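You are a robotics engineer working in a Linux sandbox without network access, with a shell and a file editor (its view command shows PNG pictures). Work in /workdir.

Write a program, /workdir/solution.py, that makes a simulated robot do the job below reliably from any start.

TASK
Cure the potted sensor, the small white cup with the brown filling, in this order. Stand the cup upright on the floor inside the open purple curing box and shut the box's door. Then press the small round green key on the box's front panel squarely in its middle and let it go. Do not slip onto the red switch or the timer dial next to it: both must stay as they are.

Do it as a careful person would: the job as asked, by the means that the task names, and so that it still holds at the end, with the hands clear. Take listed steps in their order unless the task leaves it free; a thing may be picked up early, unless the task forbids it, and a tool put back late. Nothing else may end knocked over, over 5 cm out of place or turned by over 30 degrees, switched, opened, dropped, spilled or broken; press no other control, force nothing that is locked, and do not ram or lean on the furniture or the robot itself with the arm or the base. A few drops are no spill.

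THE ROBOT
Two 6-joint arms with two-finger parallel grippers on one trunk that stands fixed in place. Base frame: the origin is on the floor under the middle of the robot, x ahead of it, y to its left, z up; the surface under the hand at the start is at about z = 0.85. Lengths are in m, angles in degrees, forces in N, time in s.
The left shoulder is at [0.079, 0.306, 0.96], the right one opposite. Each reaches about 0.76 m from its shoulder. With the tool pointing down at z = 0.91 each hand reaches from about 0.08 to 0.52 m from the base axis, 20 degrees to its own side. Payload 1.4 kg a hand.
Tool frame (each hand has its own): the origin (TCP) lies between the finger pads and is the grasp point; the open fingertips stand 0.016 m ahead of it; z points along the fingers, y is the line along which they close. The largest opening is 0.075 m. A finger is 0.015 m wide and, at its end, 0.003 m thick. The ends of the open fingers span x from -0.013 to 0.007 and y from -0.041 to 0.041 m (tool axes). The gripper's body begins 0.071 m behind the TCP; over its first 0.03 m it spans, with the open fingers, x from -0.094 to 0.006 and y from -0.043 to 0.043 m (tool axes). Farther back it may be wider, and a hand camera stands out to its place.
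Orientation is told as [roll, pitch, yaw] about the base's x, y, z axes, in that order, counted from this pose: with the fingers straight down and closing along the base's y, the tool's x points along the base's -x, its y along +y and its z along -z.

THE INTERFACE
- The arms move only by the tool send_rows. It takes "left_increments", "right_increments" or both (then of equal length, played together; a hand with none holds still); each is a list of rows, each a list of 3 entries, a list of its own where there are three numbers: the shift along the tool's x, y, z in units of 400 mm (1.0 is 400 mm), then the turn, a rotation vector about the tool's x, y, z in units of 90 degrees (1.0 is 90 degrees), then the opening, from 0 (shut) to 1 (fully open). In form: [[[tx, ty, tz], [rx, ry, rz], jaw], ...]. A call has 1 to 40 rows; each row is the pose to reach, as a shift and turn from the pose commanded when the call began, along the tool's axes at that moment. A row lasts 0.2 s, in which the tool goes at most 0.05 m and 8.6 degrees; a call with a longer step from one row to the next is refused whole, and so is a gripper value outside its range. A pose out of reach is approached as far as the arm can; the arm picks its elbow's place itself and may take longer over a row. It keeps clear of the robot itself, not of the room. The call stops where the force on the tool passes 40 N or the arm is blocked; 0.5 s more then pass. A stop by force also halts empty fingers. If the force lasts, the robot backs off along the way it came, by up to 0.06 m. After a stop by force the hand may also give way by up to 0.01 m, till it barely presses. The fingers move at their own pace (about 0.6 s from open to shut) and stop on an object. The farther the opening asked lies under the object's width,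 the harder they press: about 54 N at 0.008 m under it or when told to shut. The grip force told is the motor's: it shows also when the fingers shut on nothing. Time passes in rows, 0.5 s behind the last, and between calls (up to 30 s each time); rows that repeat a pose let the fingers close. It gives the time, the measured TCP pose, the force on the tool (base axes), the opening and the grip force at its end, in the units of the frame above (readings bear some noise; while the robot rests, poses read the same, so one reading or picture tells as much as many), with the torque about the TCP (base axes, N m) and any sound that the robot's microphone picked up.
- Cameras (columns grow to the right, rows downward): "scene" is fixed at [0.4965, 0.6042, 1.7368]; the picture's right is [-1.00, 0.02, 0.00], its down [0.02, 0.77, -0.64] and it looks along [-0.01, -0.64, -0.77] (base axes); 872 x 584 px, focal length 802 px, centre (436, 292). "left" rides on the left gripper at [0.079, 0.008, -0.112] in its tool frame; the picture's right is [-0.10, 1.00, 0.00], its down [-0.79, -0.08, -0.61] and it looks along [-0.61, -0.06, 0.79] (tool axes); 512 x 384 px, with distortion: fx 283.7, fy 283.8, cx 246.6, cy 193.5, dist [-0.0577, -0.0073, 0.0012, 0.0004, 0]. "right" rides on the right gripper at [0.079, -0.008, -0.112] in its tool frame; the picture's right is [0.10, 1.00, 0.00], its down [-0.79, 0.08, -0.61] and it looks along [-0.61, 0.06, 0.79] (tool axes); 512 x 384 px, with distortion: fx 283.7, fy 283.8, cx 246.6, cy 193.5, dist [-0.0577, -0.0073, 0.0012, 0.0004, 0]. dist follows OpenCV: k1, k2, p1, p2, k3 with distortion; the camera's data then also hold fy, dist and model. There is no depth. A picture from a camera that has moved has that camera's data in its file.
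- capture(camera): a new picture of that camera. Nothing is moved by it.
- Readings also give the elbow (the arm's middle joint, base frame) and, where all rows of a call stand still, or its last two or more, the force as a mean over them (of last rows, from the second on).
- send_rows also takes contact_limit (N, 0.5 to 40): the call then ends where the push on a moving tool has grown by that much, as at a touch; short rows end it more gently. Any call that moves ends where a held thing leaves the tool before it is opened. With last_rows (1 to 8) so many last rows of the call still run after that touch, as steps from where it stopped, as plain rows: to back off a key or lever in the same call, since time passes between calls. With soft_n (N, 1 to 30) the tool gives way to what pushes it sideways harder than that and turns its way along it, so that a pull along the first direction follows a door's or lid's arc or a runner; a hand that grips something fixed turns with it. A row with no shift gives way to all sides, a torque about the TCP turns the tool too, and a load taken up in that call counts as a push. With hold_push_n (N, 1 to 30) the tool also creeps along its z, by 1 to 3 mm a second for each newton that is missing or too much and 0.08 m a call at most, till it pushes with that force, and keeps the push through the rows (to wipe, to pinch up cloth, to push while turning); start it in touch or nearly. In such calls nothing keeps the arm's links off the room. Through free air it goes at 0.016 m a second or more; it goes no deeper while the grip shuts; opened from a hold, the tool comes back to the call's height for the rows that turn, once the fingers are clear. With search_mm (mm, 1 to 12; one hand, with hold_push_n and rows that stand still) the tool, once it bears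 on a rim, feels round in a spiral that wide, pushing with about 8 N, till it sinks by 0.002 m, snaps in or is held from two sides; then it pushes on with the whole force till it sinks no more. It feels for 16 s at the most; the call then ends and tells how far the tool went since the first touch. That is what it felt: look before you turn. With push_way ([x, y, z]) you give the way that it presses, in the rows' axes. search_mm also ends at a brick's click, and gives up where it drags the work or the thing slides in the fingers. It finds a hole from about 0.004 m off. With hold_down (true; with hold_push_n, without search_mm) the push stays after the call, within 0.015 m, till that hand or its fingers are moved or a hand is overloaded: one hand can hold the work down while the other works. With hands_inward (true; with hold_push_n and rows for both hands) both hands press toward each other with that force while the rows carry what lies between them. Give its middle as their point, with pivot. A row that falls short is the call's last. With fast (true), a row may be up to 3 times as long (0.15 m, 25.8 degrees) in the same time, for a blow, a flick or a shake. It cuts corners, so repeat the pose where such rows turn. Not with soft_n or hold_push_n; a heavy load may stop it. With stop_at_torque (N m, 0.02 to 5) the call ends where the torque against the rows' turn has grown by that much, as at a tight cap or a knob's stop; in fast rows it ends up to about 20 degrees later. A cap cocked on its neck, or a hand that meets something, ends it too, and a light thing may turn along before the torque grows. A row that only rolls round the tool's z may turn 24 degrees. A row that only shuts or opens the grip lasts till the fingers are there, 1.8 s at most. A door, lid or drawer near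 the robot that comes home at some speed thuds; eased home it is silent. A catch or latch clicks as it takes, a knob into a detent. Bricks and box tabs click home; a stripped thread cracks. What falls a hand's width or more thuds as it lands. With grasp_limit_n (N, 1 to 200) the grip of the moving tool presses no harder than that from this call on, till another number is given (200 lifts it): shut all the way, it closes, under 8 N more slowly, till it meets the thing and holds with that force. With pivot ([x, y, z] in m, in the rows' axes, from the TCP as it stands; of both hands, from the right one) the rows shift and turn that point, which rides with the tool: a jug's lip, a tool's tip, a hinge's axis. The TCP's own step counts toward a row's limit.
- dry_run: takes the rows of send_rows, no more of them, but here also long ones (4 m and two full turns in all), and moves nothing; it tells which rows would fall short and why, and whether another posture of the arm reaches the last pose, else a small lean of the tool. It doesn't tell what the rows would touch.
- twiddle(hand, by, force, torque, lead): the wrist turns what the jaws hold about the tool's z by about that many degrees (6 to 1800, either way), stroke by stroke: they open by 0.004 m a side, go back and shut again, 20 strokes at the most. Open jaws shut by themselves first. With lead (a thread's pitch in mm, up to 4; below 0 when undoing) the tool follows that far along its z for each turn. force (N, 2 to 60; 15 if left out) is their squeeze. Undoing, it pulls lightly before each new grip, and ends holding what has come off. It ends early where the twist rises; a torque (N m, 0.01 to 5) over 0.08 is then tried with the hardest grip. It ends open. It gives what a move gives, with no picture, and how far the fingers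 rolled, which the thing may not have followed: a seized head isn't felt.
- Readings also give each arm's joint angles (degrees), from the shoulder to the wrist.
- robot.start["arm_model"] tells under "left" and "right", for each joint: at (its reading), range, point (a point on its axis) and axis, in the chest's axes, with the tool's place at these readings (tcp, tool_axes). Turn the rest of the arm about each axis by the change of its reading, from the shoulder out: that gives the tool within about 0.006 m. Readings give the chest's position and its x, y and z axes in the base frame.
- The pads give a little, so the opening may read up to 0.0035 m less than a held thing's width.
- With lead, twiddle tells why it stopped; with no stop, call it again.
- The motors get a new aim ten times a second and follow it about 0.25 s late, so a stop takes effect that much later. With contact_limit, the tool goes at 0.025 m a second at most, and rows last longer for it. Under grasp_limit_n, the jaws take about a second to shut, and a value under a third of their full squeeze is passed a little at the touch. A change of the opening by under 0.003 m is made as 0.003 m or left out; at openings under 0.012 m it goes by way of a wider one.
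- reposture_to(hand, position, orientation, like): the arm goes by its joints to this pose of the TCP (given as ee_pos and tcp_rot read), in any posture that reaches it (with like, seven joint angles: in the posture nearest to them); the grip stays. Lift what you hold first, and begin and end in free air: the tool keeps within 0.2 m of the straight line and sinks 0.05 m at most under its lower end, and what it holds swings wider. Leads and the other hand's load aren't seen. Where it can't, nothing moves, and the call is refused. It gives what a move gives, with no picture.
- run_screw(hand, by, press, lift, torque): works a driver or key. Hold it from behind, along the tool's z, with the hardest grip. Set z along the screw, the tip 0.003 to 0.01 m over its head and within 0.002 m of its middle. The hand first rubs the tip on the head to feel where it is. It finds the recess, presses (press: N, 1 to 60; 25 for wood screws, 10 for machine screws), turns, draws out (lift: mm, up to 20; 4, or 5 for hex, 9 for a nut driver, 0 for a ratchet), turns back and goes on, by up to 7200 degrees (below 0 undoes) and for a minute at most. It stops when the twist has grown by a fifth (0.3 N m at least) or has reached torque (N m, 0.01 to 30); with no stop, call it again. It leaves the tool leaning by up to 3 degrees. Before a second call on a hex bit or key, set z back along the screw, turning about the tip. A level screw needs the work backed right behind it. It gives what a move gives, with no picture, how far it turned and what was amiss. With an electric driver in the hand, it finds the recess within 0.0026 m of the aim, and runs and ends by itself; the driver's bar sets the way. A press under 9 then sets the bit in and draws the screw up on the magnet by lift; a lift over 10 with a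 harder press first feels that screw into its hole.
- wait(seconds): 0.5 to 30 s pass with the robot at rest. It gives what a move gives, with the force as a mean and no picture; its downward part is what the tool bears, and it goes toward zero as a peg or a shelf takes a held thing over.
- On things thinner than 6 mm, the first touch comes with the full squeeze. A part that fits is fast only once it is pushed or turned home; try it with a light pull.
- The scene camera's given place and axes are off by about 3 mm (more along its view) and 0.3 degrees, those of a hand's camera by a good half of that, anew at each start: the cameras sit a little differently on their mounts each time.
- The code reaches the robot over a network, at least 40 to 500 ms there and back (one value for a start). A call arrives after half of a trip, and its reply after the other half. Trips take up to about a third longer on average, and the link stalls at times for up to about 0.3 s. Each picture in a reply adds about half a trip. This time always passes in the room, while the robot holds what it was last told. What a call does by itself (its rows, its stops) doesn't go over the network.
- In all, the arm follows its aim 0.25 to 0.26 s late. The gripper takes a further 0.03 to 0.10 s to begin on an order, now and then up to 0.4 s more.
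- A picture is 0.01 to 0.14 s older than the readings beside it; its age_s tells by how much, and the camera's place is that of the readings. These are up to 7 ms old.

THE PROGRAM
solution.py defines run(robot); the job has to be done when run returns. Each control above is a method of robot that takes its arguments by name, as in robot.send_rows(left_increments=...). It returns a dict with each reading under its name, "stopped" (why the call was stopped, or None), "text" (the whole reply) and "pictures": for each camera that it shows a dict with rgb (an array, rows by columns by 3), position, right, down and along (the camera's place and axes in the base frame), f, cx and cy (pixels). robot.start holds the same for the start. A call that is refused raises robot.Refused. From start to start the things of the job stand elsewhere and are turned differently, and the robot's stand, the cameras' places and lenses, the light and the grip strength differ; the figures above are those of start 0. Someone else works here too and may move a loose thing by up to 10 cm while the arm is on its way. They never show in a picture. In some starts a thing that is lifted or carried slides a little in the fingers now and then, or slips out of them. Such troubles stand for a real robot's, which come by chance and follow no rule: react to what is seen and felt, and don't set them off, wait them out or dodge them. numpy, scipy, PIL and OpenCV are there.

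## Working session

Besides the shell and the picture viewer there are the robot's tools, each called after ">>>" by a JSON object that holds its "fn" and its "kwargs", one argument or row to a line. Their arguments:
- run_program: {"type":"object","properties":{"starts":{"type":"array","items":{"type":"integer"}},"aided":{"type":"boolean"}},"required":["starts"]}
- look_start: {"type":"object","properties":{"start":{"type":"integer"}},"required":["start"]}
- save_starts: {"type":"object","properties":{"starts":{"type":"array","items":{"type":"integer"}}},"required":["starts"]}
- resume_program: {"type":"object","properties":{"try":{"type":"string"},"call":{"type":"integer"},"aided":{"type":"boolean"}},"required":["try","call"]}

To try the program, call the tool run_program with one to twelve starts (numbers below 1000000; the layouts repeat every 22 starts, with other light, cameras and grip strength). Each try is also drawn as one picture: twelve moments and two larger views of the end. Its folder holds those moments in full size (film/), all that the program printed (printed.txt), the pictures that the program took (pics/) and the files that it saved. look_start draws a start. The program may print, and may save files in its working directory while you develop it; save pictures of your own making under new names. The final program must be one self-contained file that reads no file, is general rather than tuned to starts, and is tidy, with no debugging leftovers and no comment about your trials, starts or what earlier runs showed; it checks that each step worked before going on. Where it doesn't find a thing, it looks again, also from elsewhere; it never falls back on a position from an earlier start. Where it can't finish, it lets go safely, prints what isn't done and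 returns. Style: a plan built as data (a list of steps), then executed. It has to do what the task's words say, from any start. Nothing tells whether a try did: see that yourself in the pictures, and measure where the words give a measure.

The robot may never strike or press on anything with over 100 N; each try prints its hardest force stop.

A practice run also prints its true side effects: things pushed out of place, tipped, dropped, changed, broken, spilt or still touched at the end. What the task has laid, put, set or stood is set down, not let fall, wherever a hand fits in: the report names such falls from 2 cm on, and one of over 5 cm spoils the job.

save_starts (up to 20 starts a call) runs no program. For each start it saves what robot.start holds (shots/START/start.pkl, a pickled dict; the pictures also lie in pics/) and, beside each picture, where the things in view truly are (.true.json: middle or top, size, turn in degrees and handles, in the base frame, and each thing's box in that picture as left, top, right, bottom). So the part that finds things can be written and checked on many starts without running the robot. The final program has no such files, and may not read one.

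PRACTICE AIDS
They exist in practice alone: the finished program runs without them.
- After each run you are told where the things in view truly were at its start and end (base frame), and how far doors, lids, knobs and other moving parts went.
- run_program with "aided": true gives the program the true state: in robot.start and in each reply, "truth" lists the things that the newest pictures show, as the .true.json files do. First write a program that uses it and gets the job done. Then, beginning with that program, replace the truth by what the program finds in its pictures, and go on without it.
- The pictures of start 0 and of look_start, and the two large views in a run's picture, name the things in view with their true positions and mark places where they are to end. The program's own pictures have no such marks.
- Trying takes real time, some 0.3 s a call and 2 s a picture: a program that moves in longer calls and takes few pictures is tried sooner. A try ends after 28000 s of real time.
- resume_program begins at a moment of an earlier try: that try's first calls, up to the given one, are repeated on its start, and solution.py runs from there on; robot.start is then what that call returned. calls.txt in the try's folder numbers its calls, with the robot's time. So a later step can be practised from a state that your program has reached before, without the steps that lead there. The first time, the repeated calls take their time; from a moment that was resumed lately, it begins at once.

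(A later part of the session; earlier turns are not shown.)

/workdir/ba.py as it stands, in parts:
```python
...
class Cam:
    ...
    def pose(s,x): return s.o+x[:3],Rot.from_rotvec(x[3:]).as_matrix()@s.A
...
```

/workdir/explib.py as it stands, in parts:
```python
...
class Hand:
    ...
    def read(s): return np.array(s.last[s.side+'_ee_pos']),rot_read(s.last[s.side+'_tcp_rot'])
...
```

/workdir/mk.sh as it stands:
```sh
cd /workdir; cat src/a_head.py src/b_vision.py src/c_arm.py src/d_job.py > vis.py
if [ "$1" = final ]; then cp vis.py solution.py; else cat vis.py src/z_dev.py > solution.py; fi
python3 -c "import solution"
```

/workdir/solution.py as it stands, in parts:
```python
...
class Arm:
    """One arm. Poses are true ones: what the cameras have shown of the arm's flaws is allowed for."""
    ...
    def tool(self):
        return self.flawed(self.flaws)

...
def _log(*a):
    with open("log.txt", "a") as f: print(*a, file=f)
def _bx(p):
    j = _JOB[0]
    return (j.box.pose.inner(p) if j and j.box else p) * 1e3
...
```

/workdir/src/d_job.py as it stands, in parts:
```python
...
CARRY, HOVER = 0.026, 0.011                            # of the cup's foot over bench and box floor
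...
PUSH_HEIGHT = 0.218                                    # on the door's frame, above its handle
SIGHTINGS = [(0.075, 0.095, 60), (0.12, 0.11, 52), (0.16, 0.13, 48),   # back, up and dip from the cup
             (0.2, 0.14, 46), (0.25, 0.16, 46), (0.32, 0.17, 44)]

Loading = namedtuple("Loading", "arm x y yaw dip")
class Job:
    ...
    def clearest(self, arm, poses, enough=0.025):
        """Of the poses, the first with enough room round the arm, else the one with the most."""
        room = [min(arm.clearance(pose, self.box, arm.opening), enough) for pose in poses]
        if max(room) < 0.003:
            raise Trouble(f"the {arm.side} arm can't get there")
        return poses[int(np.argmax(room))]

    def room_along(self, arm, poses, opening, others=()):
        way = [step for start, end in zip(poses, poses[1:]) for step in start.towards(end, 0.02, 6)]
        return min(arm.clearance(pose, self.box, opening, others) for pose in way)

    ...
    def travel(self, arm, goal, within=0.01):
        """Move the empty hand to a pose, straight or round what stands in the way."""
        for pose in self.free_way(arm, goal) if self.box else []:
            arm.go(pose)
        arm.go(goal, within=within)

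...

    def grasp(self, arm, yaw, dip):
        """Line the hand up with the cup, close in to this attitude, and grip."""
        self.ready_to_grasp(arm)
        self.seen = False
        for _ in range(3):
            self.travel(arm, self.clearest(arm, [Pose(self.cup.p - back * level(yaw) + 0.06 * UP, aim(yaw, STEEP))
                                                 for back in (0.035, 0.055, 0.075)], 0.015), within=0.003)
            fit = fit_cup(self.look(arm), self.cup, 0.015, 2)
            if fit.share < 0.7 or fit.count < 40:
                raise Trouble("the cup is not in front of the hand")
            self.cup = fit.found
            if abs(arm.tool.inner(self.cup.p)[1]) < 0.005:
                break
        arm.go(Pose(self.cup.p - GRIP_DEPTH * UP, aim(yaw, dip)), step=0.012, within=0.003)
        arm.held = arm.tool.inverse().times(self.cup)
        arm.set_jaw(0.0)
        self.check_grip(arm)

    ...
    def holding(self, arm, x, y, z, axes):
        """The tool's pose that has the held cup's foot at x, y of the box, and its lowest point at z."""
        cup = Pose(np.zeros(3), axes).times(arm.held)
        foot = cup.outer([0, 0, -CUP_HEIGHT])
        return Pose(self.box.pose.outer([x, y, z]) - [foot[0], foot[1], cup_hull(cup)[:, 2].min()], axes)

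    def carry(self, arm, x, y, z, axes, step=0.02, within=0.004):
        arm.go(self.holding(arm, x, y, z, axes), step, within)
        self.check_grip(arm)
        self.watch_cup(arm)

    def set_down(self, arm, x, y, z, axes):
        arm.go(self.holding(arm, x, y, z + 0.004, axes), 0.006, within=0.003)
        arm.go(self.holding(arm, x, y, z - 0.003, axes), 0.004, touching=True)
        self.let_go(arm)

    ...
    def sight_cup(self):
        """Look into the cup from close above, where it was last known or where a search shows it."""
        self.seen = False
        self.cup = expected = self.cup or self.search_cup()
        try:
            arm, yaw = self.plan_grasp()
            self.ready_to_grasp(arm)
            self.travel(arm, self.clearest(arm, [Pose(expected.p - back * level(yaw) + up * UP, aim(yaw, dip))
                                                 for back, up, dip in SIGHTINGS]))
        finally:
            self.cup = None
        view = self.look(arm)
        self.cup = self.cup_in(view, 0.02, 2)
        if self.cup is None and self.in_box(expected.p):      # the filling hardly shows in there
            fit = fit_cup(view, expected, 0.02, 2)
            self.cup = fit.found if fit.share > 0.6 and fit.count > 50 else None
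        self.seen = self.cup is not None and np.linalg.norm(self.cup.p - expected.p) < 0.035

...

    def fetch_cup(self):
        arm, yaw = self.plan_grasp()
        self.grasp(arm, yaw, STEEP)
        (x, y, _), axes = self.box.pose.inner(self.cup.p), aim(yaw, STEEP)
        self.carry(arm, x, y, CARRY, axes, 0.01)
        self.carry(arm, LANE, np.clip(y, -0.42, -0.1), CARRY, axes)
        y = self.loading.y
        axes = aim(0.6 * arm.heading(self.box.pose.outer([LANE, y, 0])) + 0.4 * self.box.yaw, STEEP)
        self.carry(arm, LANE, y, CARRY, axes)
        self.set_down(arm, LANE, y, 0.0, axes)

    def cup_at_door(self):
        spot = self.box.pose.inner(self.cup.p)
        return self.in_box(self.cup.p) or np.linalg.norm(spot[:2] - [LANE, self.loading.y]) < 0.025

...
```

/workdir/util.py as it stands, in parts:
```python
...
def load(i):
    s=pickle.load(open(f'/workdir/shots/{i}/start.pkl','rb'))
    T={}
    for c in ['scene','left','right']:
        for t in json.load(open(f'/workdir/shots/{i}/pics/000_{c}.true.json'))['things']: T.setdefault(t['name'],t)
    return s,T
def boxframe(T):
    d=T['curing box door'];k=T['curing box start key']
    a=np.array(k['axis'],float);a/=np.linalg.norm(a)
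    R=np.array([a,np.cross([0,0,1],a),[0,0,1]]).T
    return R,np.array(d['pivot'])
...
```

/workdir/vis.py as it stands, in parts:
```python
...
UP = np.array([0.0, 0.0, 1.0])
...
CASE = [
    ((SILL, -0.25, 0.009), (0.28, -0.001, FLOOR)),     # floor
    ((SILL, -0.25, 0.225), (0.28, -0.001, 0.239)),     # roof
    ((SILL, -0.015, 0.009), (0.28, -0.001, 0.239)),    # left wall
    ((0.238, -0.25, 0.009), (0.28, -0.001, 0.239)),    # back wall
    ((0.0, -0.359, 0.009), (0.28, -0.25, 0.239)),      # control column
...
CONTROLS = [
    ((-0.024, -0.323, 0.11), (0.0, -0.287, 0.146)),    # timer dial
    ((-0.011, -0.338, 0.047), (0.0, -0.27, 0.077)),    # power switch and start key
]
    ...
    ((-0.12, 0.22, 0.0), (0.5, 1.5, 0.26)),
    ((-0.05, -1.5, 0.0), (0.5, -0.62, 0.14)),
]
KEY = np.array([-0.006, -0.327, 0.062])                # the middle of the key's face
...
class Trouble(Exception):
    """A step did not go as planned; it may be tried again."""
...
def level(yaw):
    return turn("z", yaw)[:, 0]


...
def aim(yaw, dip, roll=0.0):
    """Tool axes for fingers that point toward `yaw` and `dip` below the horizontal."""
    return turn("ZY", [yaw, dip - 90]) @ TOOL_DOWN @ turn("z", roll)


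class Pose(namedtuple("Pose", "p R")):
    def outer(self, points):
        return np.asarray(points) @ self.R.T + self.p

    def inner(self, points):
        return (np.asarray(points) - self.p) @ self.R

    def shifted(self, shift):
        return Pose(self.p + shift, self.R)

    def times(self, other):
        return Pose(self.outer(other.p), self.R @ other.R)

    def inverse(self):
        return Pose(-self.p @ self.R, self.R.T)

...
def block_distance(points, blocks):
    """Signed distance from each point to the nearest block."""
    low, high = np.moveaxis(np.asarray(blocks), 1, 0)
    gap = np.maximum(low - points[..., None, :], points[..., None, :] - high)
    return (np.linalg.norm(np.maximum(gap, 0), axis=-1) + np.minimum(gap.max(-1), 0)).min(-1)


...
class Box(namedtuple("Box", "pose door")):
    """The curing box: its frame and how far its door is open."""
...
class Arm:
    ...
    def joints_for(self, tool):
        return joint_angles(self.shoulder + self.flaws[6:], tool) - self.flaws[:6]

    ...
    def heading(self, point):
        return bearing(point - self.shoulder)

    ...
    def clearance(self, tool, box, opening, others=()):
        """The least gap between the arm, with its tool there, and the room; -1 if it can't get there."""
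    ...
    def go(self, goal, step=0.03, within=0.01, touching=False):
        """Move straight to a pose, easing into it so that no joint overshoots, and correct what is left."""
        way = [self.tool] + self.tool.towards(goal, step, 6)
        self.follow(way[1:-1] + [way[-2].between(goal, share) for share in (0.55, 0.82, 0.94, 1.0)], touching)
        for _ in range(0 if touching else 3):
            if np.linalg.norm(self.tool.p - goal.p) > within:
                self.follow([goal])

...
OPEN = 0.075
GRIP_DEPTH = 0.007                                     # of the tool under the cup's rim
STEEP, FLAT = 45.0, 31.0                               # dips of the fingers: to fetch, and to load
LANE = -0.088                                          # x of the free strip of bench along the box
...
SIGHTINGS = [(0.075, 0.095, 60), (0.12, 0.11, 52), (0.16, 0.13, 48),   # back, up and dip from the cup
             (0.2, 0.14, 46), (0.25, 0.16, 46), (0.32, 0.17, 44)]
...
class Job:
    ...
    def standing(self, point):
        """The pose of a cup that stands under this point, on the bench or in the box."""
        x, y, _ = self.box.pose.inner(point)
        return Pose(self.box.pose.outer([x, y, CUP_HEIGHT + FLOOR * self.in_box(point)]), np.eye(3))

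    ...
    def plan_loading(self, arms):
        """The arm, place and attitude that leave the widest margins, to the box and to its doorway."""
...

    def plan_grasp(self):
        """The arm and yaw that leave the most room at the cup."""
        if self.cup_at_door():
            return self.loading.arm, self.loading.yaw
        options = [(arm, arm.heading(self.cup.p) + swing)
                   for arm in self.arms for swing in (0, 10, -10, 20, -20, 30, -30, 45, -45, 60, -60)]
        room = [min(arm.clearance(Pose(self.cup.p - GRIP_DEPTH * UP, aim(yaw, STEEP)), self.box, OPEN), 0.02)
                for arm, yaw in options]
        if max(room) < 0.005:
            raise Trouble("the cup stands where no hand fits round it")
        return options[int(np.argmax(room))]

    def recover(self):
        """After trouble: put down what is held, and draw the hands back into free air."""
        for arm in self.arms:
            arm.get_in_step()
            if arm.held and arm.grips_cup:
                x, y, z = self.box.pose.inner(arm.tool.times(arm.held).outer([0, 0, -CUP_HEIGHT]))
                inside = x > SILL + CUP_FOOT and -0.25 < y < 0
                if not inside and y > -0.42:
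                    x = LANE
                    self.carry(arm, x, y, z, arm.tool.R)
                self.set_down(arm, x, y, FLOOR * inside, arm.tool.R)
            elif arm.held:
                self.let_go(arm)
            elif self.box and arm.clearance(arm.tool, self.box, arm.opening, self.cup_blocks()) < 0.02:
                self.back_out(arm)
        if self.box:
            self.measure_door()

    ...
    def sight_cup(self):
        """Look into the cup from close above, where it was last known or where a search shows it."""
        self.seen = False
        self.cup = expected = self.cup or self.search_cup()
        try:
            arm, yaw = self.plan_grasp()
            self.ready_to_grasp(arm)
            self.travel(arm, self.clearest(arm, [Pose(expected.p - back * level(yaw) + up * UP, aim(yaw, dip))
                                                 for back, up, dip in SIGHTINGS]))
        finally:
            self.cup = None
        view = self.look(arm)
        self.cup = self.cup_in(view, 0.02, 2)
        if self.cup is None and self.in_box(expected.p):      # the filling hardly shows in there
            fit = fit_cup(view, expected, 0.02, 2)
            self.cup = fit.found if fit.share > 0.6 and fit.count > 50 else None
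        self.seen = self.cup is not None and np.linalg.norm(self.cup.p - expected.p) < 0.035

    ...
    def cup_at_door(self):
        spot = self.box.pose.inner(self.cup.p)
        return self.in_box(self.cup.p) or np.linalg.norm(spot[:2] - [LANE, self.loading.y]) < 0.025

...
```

```bash
cd /workdir && python3 - <<'E'
import re
p='src/a_head.py';s=open(p).read()
s=s.replace("""    ((-0.05, -1.5, 0.0), (0.5, -0.62, 0.14)),
""","""    ((-0.022, -1.5, 0.0), (0.5, -0.615, 0.128)),
    ((-0.06, -1.5, 0.0), (0.5, -0.68, 0.135)),
    ((-0.06, -1.5, 0.0), (0.5, -0.82, 0.22)),
""")
open(p,'w').write(s)
p='src/d_job.py';s=open(p).read()
a=s.index('    def plan_grasp(self):');b=s.index('    def recover(self):')
s=s[:a]+'''    def plan_grasp(self):
        """The arm, yaw and dip that leave the most room at the cup."""
        if self.cup_at_door():
            return self.loading.arm, self.loading.yaw, FLAT
        options = [(arm, arm.heading(self.cup.p) + swing, dip)
                   for arm, swing, dip in product(self.arms, sorted(range(-60, 61, 5), key=abs), (STEEP, 40, 35))]
        room = [min(arm.clearance(Pose(self.cup.p - GRIP_DEPTH * UP, aim(yaw, dip)), self.box, OPEN), 0.018)
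                for arm, yaw, dip in options]
        if max(room) < -0.005:
            raise Trouble("the cup stands where no hand fits round it")
        return options[int(np.argmax(room))]

'''+s[b:]
s=s.replace("            arm, yaw = self.plan_grasp()\n            self.ready","            arm, yaw, _ = self.plan_grasp()\n            self.ready")
open(p,'w').write(s)
E
sh mk.sh
cat > cover.py <<'E'
from util import *
from vis import *
import sys
def job(i):
    s,T=load(i);R,o=boxframe(T)
    class Fake: start=s
    j=Job(Fake());j.box=Box(Pose(o,R),90.);j.loading=j.plan_loading(j.arms);return j
starts={}
for i in range(22):
    s,T=load(i);R,o=boxframe(T);starts.setdefault(tuple(o),[]).append((i,((np.array(T['potted sensor cup']['centre'])-o)@R)[:2]))
SOLID=CASE+CONTROLS+[((-0.02,-0.83,0),(0.22,-0.615,0.125)),((-0.25,-0.014,0),(0,0,0.24))]
def mark(j):
    arm,yaw,dip=j.plan_grasp()
    c=arm.clearance(Pose(j.cup.p - GRIP_DEPTH * UP, aim(yaw, dip)), j.box, OPEN)
    s=max(arm.clearance(Pose(j.cup.p - b * level(yaw) + u * UP, aim(yaw, d)),j.box,OPEN) for b,u,d in SIGHTINGS)
    r=max(arm.clearance(Pose(j.cup.p - b * level(yaw) + 0.06 * UP, aim(yaw, STEEP)),j.box,OPEN) for b in (.035,.055,.075))
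    if s<.003: return 'S'
    if r<.003: return 'R'
    if c>=.01: return '.' if arm.side=='right' else ','
    return '-' if c<0 else str(int(c*1000))
if __name__=='__main__':
  for o,lst in starts.items():
    j=job(lst[0][0]);print(o,[l[0] for l in lst]);lst=lst+[(0,np.array([LANE,j.loading.y]))]
    ys=np.arange(-0.05,-0.71,-0.01)
    print('     ',''.join('%d'%(round(-y*10)%10) if round(-y*100)%10==0 else ' ' for y in ys))
    for x in np.arange(0.08,-0.23,-0.02):
        row=''
        for y in ys:
            if min(np.hypot(*(l[1]-[x,y])) for l in lst)>0.105: row+=' ';continue
            gap=block_distance(np.array([[x,y,.04]]),SOLID)[0]-.03
            if gap<0.008: row+='#';continue
            j.cup=j.standing(j.box.pose.outer([x,y,.045]))
            try: row+=mark(j)
            except Trouble: row+='X' if gap>.02 else 'x'
        print('%5.2f'%x,row)
E
time python3 cover.py
```

```text
(np.float64(0.632), np.float64(0.25), np.float64(0.85)) [0, 15]
           1         2         3         4         5         6         7
 0.08                                                                   
 0.06                                                                   
 0.04                                   #SS.........                    
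 0.02                                 ###S.............                 
-0.00         ###########            ####...............                
-0.02      ,,,,,,..,,,,#####        #####.................              
-0.04     ,,..............###       ##......................#           
-0.06    ,....................      ..........................          
-0.08    ........,,,,,........      ...........................         
-0.10    ........,,,,,........       ...........................        
-0.12    .....................         .........................        
-0.14     ...................             ......................        
-0.16       ...............                 ...................         
-0.18         ...........                    .................          
-0.20                                          .............            
-0.22                                                                   
(np.float64(0.632), np.float64(0.15), np.float64(0.85)) [1, 2, 3, 4, 6, 7, 8, 10, 11, 12, 13, 16, 17, 18, 19, 20]
           1         2         3         4         5         6         7
 0.08                                       ............R               
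 0.06                                 ###SSS.............RR             
 0.04                              ######SSS.............SS####         
 0.02                            ########SS...............S######       
-0.00      ###########          #########.................S#######      
-0.02   5............,,##      ##########..................########     
-0.04  ...................    ########......................#######     
-0.06 #....................   ...................................87     
-0.08 #....................    ....................................     
-0.10 #....................    ......................................   
-0.12 #....................      ...................................... 
-0.14  ...................         .................................... 
-0.16    ...............               .................................
-0.18      ...........                 .................................
-0.20                                   ................................
-0.22                                    ...............................
(np.float64(0.582), np.float64(0.2), np.float64(0.85)) [5, 14, 21]
           1         2         3         4         5         6         7
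 0.08                                                                   
 0.06                                                                   
 0.04                                    S........                      
 0.02                                 ###S............                  
-0.00      ###########              #####.................              
-0.02   4............,,##          ######..................#            
-0.04  ...................         ###......................#           
-0.06 #....................        ...........................          
-0.08 #....................        ...........................          
-0.10 #....................         ..........................          
-0.12 #....................          ........................           
-0.14  ...................             .....................            
-0.16    ...............              .....................             
-0.18      ...........               .....................              
-0.20                                .....................              
-0.22                                .....................              
(np.float64(0.765), np.float64(-0.27), np.float64(0.85)) [9]
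           1         2         3         4         5         6         7
 0.08                                    S.......                       
 0.06                                 ###S..........                    
 0.04                               #####S............                  
 0.02                              ######..............                 
-0.00      ###########             ######..............                 
-0.02   5..............##         #######..............                 
-0.04  ...................         ###.................                 
-0.06 #....................        ...................                  
-0.08 #....................          ................                   
-0.10 #....................           .............                     
-0.12 #....................                ....                         
-0.14  ...................                                              
-0.16    ...............                                                
-0.18      ...........                                                  
-0.20                                                                   
-0.22                                                                   
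real	1m27.561s
user	1m23.754s
sys	0m0.118s
```

```bash
cd /workdir && python3 - <<'E'
p='src/d_job.py';s=open(p).read()
a=s.index('    def plan_grasp(self):');b=s.index('    def recover(self):')
s=s[:a]+'''    def plan_grasp(self):
        """The arm, yaw and dip that leave the most room at the cup and just before it."""
        def room(option):
            arm, yaw, dip = option
            return min(arm.clearance(self.grip_pose(yaw, dip), self.box, OPEN), 0.018,
                       max(arm.clearance(pose, self.box, OPEN) for pose in self.poses_before(yaw, LINE_UPS)))

        if self.cup_at_door():
            return self.loading.arm, self.loading.yaw, FLAT
        best = max(((arm, arm.heading(self.cup.p) + swing, dip) for arm, swing, dip
                    in product(self.arms, sorted(range(-60, 61, 10), key=abs), (STEEP, 40, 35))), key=room)
        if room(best) < 0:
            raise Trouble("the cup stands where no hand fits round it")
        return best

'''+s[b:]
s=s.replace('''SIGHTINGS = [(0.075, 0.095, 60), (0.12, 0.11, 52), (0.16, 0.13, 48),   # back, up and dip from the cup
             (0.2, 0.14, 46), (0.25, 0.16, 46), (0.32, 0.17, 44)]
''','''# Places from which the hand looks at the cup: how far back and up, and the dip.
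SIGHTINGS = [(0.075, 0.095, 60), (0.12, 0.11, 52), (0.16, 0.13, 48), (0.2, 0.14, 46), (0.25, 0.16, 46), (0.32, 0.17, 44)]
LINE_UPS = [(0.035, 0.06, STEEP), (0.055, 0.06, STEEP), (0.075, 0.06, STEEP)]
''')
s=s.replace('''    def grasp(self, arm, yaw, dip):
''','''    def poses_before(self, yaw, places):
        return [Pose(self.cup.p - back * level(yaw) + up * UP, aim(yaw, dip)) for back, up, dip in places]

    def grip_pose(self, yaw, dip):
        return Pose(self.cup.p - GRIP_DEPTH * UP, aim(yaw, dip))

    def grasp(self, arm, yaw, dip):
''')
s=s.replace('''            self.travel(arm, self.clearest(arm, [Pose(self.cup.p - back * level(yaw) + 0.06 * UP, aim(yaw, STEEP))
                                                 for back in (0.035, 0.055, 0.075)], 0.015), within=0.003)
''','''            self.travel(arm, self.clearest(arm, self.poses_before(yaw, LINE_UPS), 0.015), within=0.003)
''')
s=s.replace("arm.go(Pose(self.cup.p - GRIP_DEPTH * UP, aim(yaw, dip)), step=0.012, within=0.003)","arm.go(self.grip_pose(yaw, dip), 0.012, within=0.003)")
s=s.replace('''            self.travel(arm, self.clearest(arm, [Pose(expected.p - back * level(yaw) + up * UP, aim(yaw, dip))
                                                 for back, up, dip in SIGHTINGS]))
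''','''            self.travel(arm, self.clearest(arm, self.poses_before(yaw, SIGHTINGS)
                                           + self.poses_before(arm.heading(expected.p), SIGHTINGS)))
''')
a=s.index('    def fetch_cup(self):');b=s.index('    def cup_at_door(self):')
s=s[:a]+'''    def fetch_cup(self):
        arm, yaw, dip = self.plan_grasp()
        self.grasp(arm, yaw, dip)
        x, y, _ = self.box.pose.inner(self.cup.p)
        self.carry(arm, x, y, CARRY, aim(yaw, dip), 0.01)
        self.carry(arm, LANE, np.clip(y, -0.44, -0.11), CARRY, aim(yaw, dip))
        for y in (np.clip(y, -0.44, -0.11), self.loading.y):
            axes = aim(0.6 * arm.heading(self.box.pose.outer([LANE, y, 0])) + 0.4 * self.box.yaw, STEEP)
            self.carry(arm, LANE, y, CARRY, axes)
        self.set_down(arm, LANE, y, 0.0, axes)

'''+s[b:]
open(p,'w').write(s)
p='cover.py';s=open(p).read()
a=s.index('def mark');b=s.index("if __name__")
s=s[:a]+'''def mark(j):
    arm,yaw,dip=j.plan_grasp()
    if j.cup_at_door(): return 'o'
    g=j.grip_pose(yaw,dip);arm.opening=OPEN
    try: s=j.clearest(arm,j.poses_before(yaw,SIGHTINGS)+j.poses_before(arm.heading(j.cup.p),SIGHTINGS))
    except Trouble: return 'S'
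    try: r=j.clearest(arm,j.poses_before(yaw,LINE_UPS),.015)
    except Trouble: return 'R'
    c=j.room_along(arm,[r,g],OPEN)
    arm.held=g.inverse().times(j.cup)
    x,y,_=j.box.pose.inner(j.cup.p);ax=aim(yaw,dip)
    P=[g,j.holding(arm,x,y,CARRY,ax),j.holding(arm,LANE,np.clip(y,-.44,-.11),CARRY,ax)]
    for y in (np.clip(y, -0.44, -0.11), j.loading.y):
        axes = aim(0.6 * arm.heading(j.box.pose.outer([LANE, y, 0])) + 0.4 * j.box.yaw, STEEP)
        P.append(j.holding(arm,LANE,y,CARRY,axes))
    P.append(j.holding(arm,LANE,y,0,axes))
    w=j.room_along(arm,P,.058);arm.held=None
    if w<.008: return 'U' if w==-1 else 'W' if w<0 else 'w'
    if c>=.01: return '.' if arm.side=='right' else ','
    return '-' if c<0 else str(int(c*1000))
'''+s[b:]
s=s.replace("for o,lst in starts.items():","for o,lst in [list(starts.items())[int(a)] for a in sys.argv[1:]]:")
open(p,'w').write(s)
E
sh mk.sh; (python3 cover.py 0 2 3 > o1.txt &  python3 cover.py 1 > o2.txt; wait); cat o1.txt o2.txt
```

```text
(np.float64(0.632), np.float64(0.25), np.float64(0.85)) [0, 15]
           1         2         3         4         5         6         7
 0.08                                                                   
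 0.06                                                                   
 0.04                                   #w..........                    
 0.02                                 ###..............                 
-0.00         ###########            ####...............                
-0.02      ,,,,,,,,,,,,#####        #####.................              
-0.04     ,,UUUU...U......###       ##......................#           
-0.06    ,UUUUU.U.............      ..........................          
-0.08    UUUUUU..ooooo........      ...........................         
-0.10    UUUUUU..ooooo........       ...........................        
-0.12    UUUUUU...............         .........................        
-0.14     UUUUU..............             ......................        
-0.16       UUU............                 ...................         
-0.18         U..........                    .................          
-0.20                                          .............            
-0.22                                                                   
(np.float64(0.582), np.float64(0.2), np.float64(0.85)) [5, 14, 21]
           1         2         3         4         5         6         7
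 0.08                                                                   
 0.06                                                                   
 0.04                                    9........                      
 0.02                                 ###.............                  
-0.00      ###########              #####.................              
-0.02   48...U.......,,##          ######..................#            
-0.04  ...................         ###......................#           
-0.06 #....................        ...........................          
-0.08 #.......ooooo........        ...........................          
-0.10 #.......ooooo........         ..........................          
-0.12 #....................          ........................           
-0.14  ...................             .....................            
-0.16    ...............              .....................             
-0.18      ...........               .....................              
-0.20                                .....................              
-0.22                                .....................              
(np.float64(0.765), np.float64(-0.27), np.float64(0.85)) [9]
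           1         2         3         4         5         6         7
 0.08                                    9.......                       
 0.06                                 ###...........                    
 0.04                               #####.............                  
 0.02                              ######..............                 
-0.00      ###########             ######..............                 
-0.02   5..............##         #######..............                 
-0.04  ...................         ###.................                 
-0.06 #....................        ...................                  
-0.08 #.......ooooo........          ................                   
-0.10 #.......ooooo........           .............                     
-0.12 #....................                ....                         
-0.14  ...................                                              
-0.16    ...............                                                
-0.18      ...........                                                  
-0.20                                                                   
-0.22                                                                   
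(np.float64(0.632), np.float64(0.15), np.float64(0.85)) [1, 2, 3, 4, 6, 7, 8, 10, 11, 12, 13, 16, 17, 18, 19, 20]
           1         2         3         4         5         6         7
 0.08                                       .UUUUU.......               
 0.06                                 ###x4..............6w             
 0.04                              ######x4...............4####         
 0.02                            ########.................5######       
-0.00      ###########          #########..................#######      
-0.02   5....UU......,,##      ##########..................########     
-0.04  ...................    ########......................#######     
-0.06 #....................   ...................................8w     
-0.08 #.......ooooo........    ....................................     
-0.10 #.......ooooo........    ......................................   
-0.12 #....................      ...................................... 
-0.14  ...................         .................................... 
-0.16    ...............               .................................
-0.18      ...........                 .................................
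-0.20                                   ................................
-0.22                                    ...............................
```

```bash
cd /workdir && python3 - <<'E'
p='src/d_job.py';s=open(p).read()
s=s.replace('''            return min(arm.clearance(self.grip_pose(yaw, dip), self.box, OPEN), 0.018,
                       max(arm.clearance(pose, self.box, OPEN) for pose in self.poses_before(yaw, LINE_UPS)))
''','''            grip = self.grip_pose(yaw, dip)
            lifted = grip.shifted(CARRY * UP)
            return min(arm.clearance(grip, self.box, OPEN), (arm.joints_for(lifted)[2] - 14) / 1000, 0.018,
                       max(arm.clearance(pose, self.box, OPEN) for pose in self.poses_before(yaw, LINE_UPS)))
''')
s=s.replace('''        self.carry(arm, LANE, np.clip(y, -0.44, -0.11), CARRY, aim(yaw, dip))
        for y in (np.clip(y, -0.44, -0.11), self.loading.y):
''','''        y = np.clip(y, -0.44, self.loading.y)
        self.carry(arm, LANE, y, CARRY, aim(yaw, dip))
        for y in sorted({y, self.loading.y}):
''')
open(p,'w').write(s)
p='cover.py';s=open(p).read()
s=s.replace("np.clip(y,-.44,-.11)","np.clip(y,-.44,j.loading.y)").replace("np.clip(y, -0.44, -0.11)","np.clip(y,-.44,j.loading.y)")
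open(p,'w').write(s)
E
sh mk.sh; (python3 cover.py 0 2 3 > o1.txt &  python3 cover.py 1 > o2.txt; wait); cat o1.txt o2.txt | grep -v '^-0.2\|^-0.1[468]'
```

```text
(np.float64(0.632), np.float64(0.25), np.float64(0.85)) [0, 15]
           1         2         3         4         5         6         7
 0.08                                                                   
 0.06                                                                   
 0.04                                   #w..........                    
 0.02                                 ###..............                 
-0.00         ###########            ####...............                
-0.02      ,,,,,,,,,,,,#####        #####.................              
-0.04     ,,,,,,..........###       ##......................#           
-0.06    ,,,,.................      ..........................          
-0.08    ,,......ooooo........      ...........................         
-0.10    ........ooooo........       ...........................        
-0.12    .....................         .........................        
(np.float64(0.582), np.float64(0.2), np.float64(0.85)) [5, 14, 21]
           1         2         3         4         5         6         7
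 0.08                                                                   
 0.06                                                                   
 0.04                                    9........                      
 0.02                                 ###.............                  
-0.00      ###########              #####.................              
-0.02   48...........,,##          ######..................#            
-0.04  ...................         ###......................#           
-0.06 #....................        ...........................          
-0.08 #.......ooooo........        ...........................          
-0.10 #.......ooooo........         ..........................          
-0.12 #....................          ........................           
(np.float64(0.765), np.float64(-0.27), np.float64(0.85)) [9]
           1         2         3         4         5         6         7
 0.08                                    9.......                       
 0.06                                 ###...........                    
 0.04                               #####.............                  
 0.02                              ######..............                 
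-0.00      ###########             ######..............                 
-0.02   5..............##         #######..............                 
-0.04  ...................         ###.................                 
-0.06 #....................        ...................                  
-0.08 #.......ooooo........          ................                   
-0.10 #.......ooooo........           .............                     
-0.12 #....................                ....                         
(np.float64(0.632), np.float64(0.15), np.float64(0.85)) [1, 2, 3, 4, 6, 7, 8, 10, 11, 12, 13, 16, 17, 18, 19, 20]
           1         2         3         4         5         6         7
 0.08                                       .............               
 0.06                                 ###x4..............6w             
 0.04                              ######x4...............4####         
 0.02                            ########.................5######       
-0.00      ###########          #########..................#######      
-0.02   5............,,##      ##########..................########     
-0.04  ...................    ########......................#######     
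-0.06 #....................   ...................................8w     
-0.08 #.......ooooo........    ....................................     
-0.10 #.......ooooo........    ......................................   
-0.12 #....................      ...................................... 
```

```bash
cd /workdir && for d in runs/012_*; do echo $d $(tail -1 $d/log.txt); grep -B7 "^set_down" $d/log.txt | tail -8 | grep -E "to \[|TRUE" | tail -2| cut -c1-150; grep -B8 "^shut_door" $d/log.txt | grep -E "TRUE|Cup" | tail -2 | cut -c1-120;  grep -E "nudge|TROUBLE" $d/log.txt | uniq| head -3; done; grep -h held runs/012_*/log.txt | awk -F'[][]' '{print $2}' | paste - - - - - - | head -20
```

```text
runs/012_start18 END clock 168 real 451 calls 98
  r - 1 to [  68.  -160.3   86.2] err [-1.  -0.6 -1.9] 0.2 F [-5.5 -2.  -3. ] o 57.2 bend 21 
     TRUE cup [  66.  -160.    90.5] tilt 3 door 90.0
     TRUE cup [  69.  -162.    80.5] tilt 0 door 90.0
  fit 18  Cup 93 0.88 at [  69.8 -161.2   78.6] moved [ 1.1  0.4 -1.4] lean 0.2 doubt [2.2 0.7 1.5 0.9 0.9]
runs/012_start20 END clock 165 real 406 calls 93
  r - 1 to [  64.7 -150.9   89.4] err [-1.2 -0.6 -4.8] 0.8 F [-9.5 -4.9 -1.5] o 58.3 bend 34 
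     TRUE cup [  66.  -150.    91.5] tilt 7 door 90.0
     TRUE cup [  69.  -147.    80.5] tilt 0 door 90.0
  fit 18  Cup 80 0.75 at [  68.5 -146.9   80.4] moved [-1.1 -0.6  0.4] lean 0.5 doubt [2.2 0.9 1.5 0.9 0.9]
runs/012_start40 END clock 176 real 450 calls 95
  r - 11 to [  66.3 -170.1   85.7] err [-0.7  0.1  0.4] 0.3 F [-8.4 -5.2 -2. ] o 56.6 bend 22 
     TRUE cup [  66.  -167.    93.5] tilt 4 door 90.0
     TRUE cup [  69.  -167.    80.5] tilt 0 door 90.0
  fit 18  Cup 86 0.81 at [  68.7 -166.6   79.3] moved [-0.4 -0.5 -0.7] lean 0.3 doubt [2.4 0.6 1.6 0.9 1. ]
runs/012_start41 END clock 194 real 438 calls 105
  r - 10 to [  63.7 -170.8   83.4] err [-1.4 -0.3 -1.3] 0.8 F [-7.8 -2.5 -0.9] o 57.6 bend 17 
     TRUE cup [  61.  -170.    91.5] tilt 3 door 90.0
     TRUE cup [  66.  -170.    80.5] tilt 0 door 90.0
  fit 22  Cup 79 0.75 at [  65.3 -169.5   80.3] moved [-2.2 -0.7  0.3] lean 0.6 doubt [3.  0.6 1.7 1.  1. ]
TROUBLE the cup is not in the hand
runs/012_start42 END clock 192 real 477 calls 92
  r - 11 to [  65.2 -160.3   85.4] err [-2.1  0.8 -1.9] 0.6 F [-14.6  -5.7  -2. ] o 57.2 bend 23 
     TRUE cup [  66.  -158.    91.5] tilt 4 door 90.0
     TRUE cup [  70.  -160.    80.5] tilt 0 door 90.0
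  fit 18  Cup 80 0.75 at [  69.9 -160.2   79.5] moved [-0.   0.2 -0.5] lean 0.5 doubt [2.2 0.7 1.4 0.9 0.9]
runs/012_start43 END clock 182 real 404 calls 85
  r - 1 to [  67.8 -148.9   86.4] err [ 1.  -0.4 -0.6] 0.1 F [-13.3  -9.   -3.1] o 57.8 bend 38 
     TRUE cup [  68.  -146.    95.5] tilt 4 door 90.0
  fit 18  Cup 83 0.78 at [  69.  -146.8   79.3] moved [-2.   6.4 -0.7] lean 0.3 doubt [2.2 0.8 1.4 0.9 0.9]
  fit 18  Cup 83 0.78 at [  69.  -146.8   79.3] moved [ 2.5 -9.5 -0.7] lean 0.4 doubt [2.2 0.8 1.4 0.9 0.9]
runs/012_start44 END clock 279 real 623 calls 143
  l - 11 to [  66.2 -177.8   84. ] err [-2.6 -0.8 -0.1] 0.4 F [-7.4  2.6 -0.7] o 57.4 bend 47 
     TRUE cup [  66.  -184.    93.5] tilt 4 door 90.0
     TRUE cup [  70.  -184.    80.5] tilt 0 door 90.0
  fit 29  Cup 77 0.73 at [  69.1 -182.8   81.1] moved [-2.4  0.9  1.1] lean 0.7 doubt [2.3 1.  1.5 0.9 0.9]
TROUBLE the cup is not in front of the hand
runs/012_start45 END clock 210 real 460 calls 96
  r - 1 to [  63.5 -170.5   83.9] err [ 0.2 -0.4 -1.9] 0.3 F [3.8 2.6 0.5] o 57.0 bend 21 
     TRUE cup [  64.  -171.    90.5] tilt 3 door 90.0
     TRUE cup [  63.  -170.    80.5] tilt 0 door 90.0
  fit 18  Cup 86 0.81 at [  63.  -169.8   79.9] moved [-1.5 -0.2 -0.1] lean 0.4 doubt [2.8 0.6 1.6 1.  0.9]
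runs/012_start46 END clock 189 real 440 calls 103
  r - 1 to [  59.3 -172.3   87.9] err [-1.4  0.4 -3. ] 0.7 F [-10.2  -4.8  -1.8] o 58.3 bend 30 
     TRUE cup [  63.  -173.    90.5] tilt 5 door 90.0
     TRUE cup [  66.  -173.    80.5] tilt 0 door 90.0
  fit 23  Cup 88 0.83 at [  65.8 -173.2   79.8] moved [-0.6 -1.  -0.2] lean 0.4 doubt [2.3 0.5 1.5 0.9 0.9]
runs/012_start6 END clock 95 real 340 calls 87
TROUBLE the cup is not in the hand
TROUBLE the cup stands where no hand fits round it
-2.4  0.3 -5.2	-1.5  0.3 -5.4	-1.3  0.4 -6.3	-4.8  0.2 -5. 	-4.3  0.4 -5.3	-4.5  0.4 -5.5
-3.5  0.1 -5.4	-3.9  0.3 -5.3	-3.2 -0.3 -6.7	-3.1  0.2 -4.4	-3.1 -0.1 -4.2	-3.6  0.2 -4.3
-2.5  0.4 -6.8	-2.5  0.4 -6.2	-1.9  0.2 -8.2	-5.1 -0.2 -4. 	-5.5 -0.1 -4.3	-5.2  0.1 -4.4
-1.9  1.1 -5.2	-2.1  1.  -4.7	-1.9  1.  -6.3	-6.9  0.8 -6.3	-7.   0.8 -6.2	-7.4  1.  -6.1
-3.2  0.1 -4.9	-3.5  0.3 -4.3	-2.7 -0.4 -6.3	-6.1 -0.4 -3.9	-6.2 -0.4 -4. 	-6.1  0.1 -4.6
-4.1 -0.4 -9.5	-3.9 -0.1 -9.7	 -3.5  -0.7 -10.8	-3.6 -0.4 -5.7	-4.1 -1.3 -5.3	-5.7 -0.1 -6.2
-8.3 -0.1 -5.2	-8.8 -0.1 -5. 	-6.9  0.1 -6.2	-0.   0.3 -6.2	 0.  -0.6 -6.1	 0.1 -0.4 -5.7
-6.3 -0.3 -4. 	-7.3 -1.4 -3.9	-6.4 -0.4 -4.5	-6.6  0.2 -6. 	-6.4  0.3 -6.1	-6.4  0.3 -6.9
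-6.4  0.6 -5.5	-6.7  0.3 -5.6	-6.4  0.4 -5.5	-3.5  0.1 -3.9	-3.2  0.4 -4.2	-3.2 -0.1 -4.2
-5.2  0.5 -1.6	-5.1  1.  -1.8	-5.2  0.8 -1.3			
```

```bash
cd /workdir && cat > src/y_slip.py <<'E'


# ---- development only: let the cup go at a chosen place
_se2 = Arm.send
_SLIP = {}
def _slip_send(self, commands, **o):
    if "mode" not in _SLIP:
        import os
        n = 0
        while True:
            try: os.mkdir("/tmp/slip%d" % n); break
            except FileExistsError: n += 1
        _SLIP["mode"] = n % 6; _log("SLIP MODE", n % 6)
    if self.held and self.jaw == 0 and not _SLIP.get("done") and not o:
        for k, c in enumerate(commands):
            x, y, z = _JOB[0].box.pose.inner(self.tool.times(self.read.inverse().times(c)).outer(self.held.p))
            hit = [0.066 < z < 0.08 and abs(x - LANE) < 0.02 and y > -0.46, 0.066 < z < 0.08 and y > -0.3, z > 0.089, z > 0.085 and x > -0.045, z > 0.085 and x > 0.058, z > 0.085 and x > 0.032][_SLIP["mode"]]
            if hit:
                _SLIP["done"] = True
                _se2(self, commands[:k + 1])
                self.jaw = 0.92; _se2(self, [self.command] * 2); self.jaw = 0.0; _se2(self, [self.command] * 6)
                _log("SLIPPED at", _bx(self.tool.outer(self.held.p)), self.opening)
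                self.command, self.lead, self.in_step = self.read, np.zeros(6), False
                raise Trouble("slip")
    _se2(self, commands, **o)
Arm.send = _slip_send
E
rm -rf /tmp/slip[0-9]*; sh mk.sh; cat src/y_slip.py >> solution.py; python3 -c "import solution"
```

```text
(no output)
```

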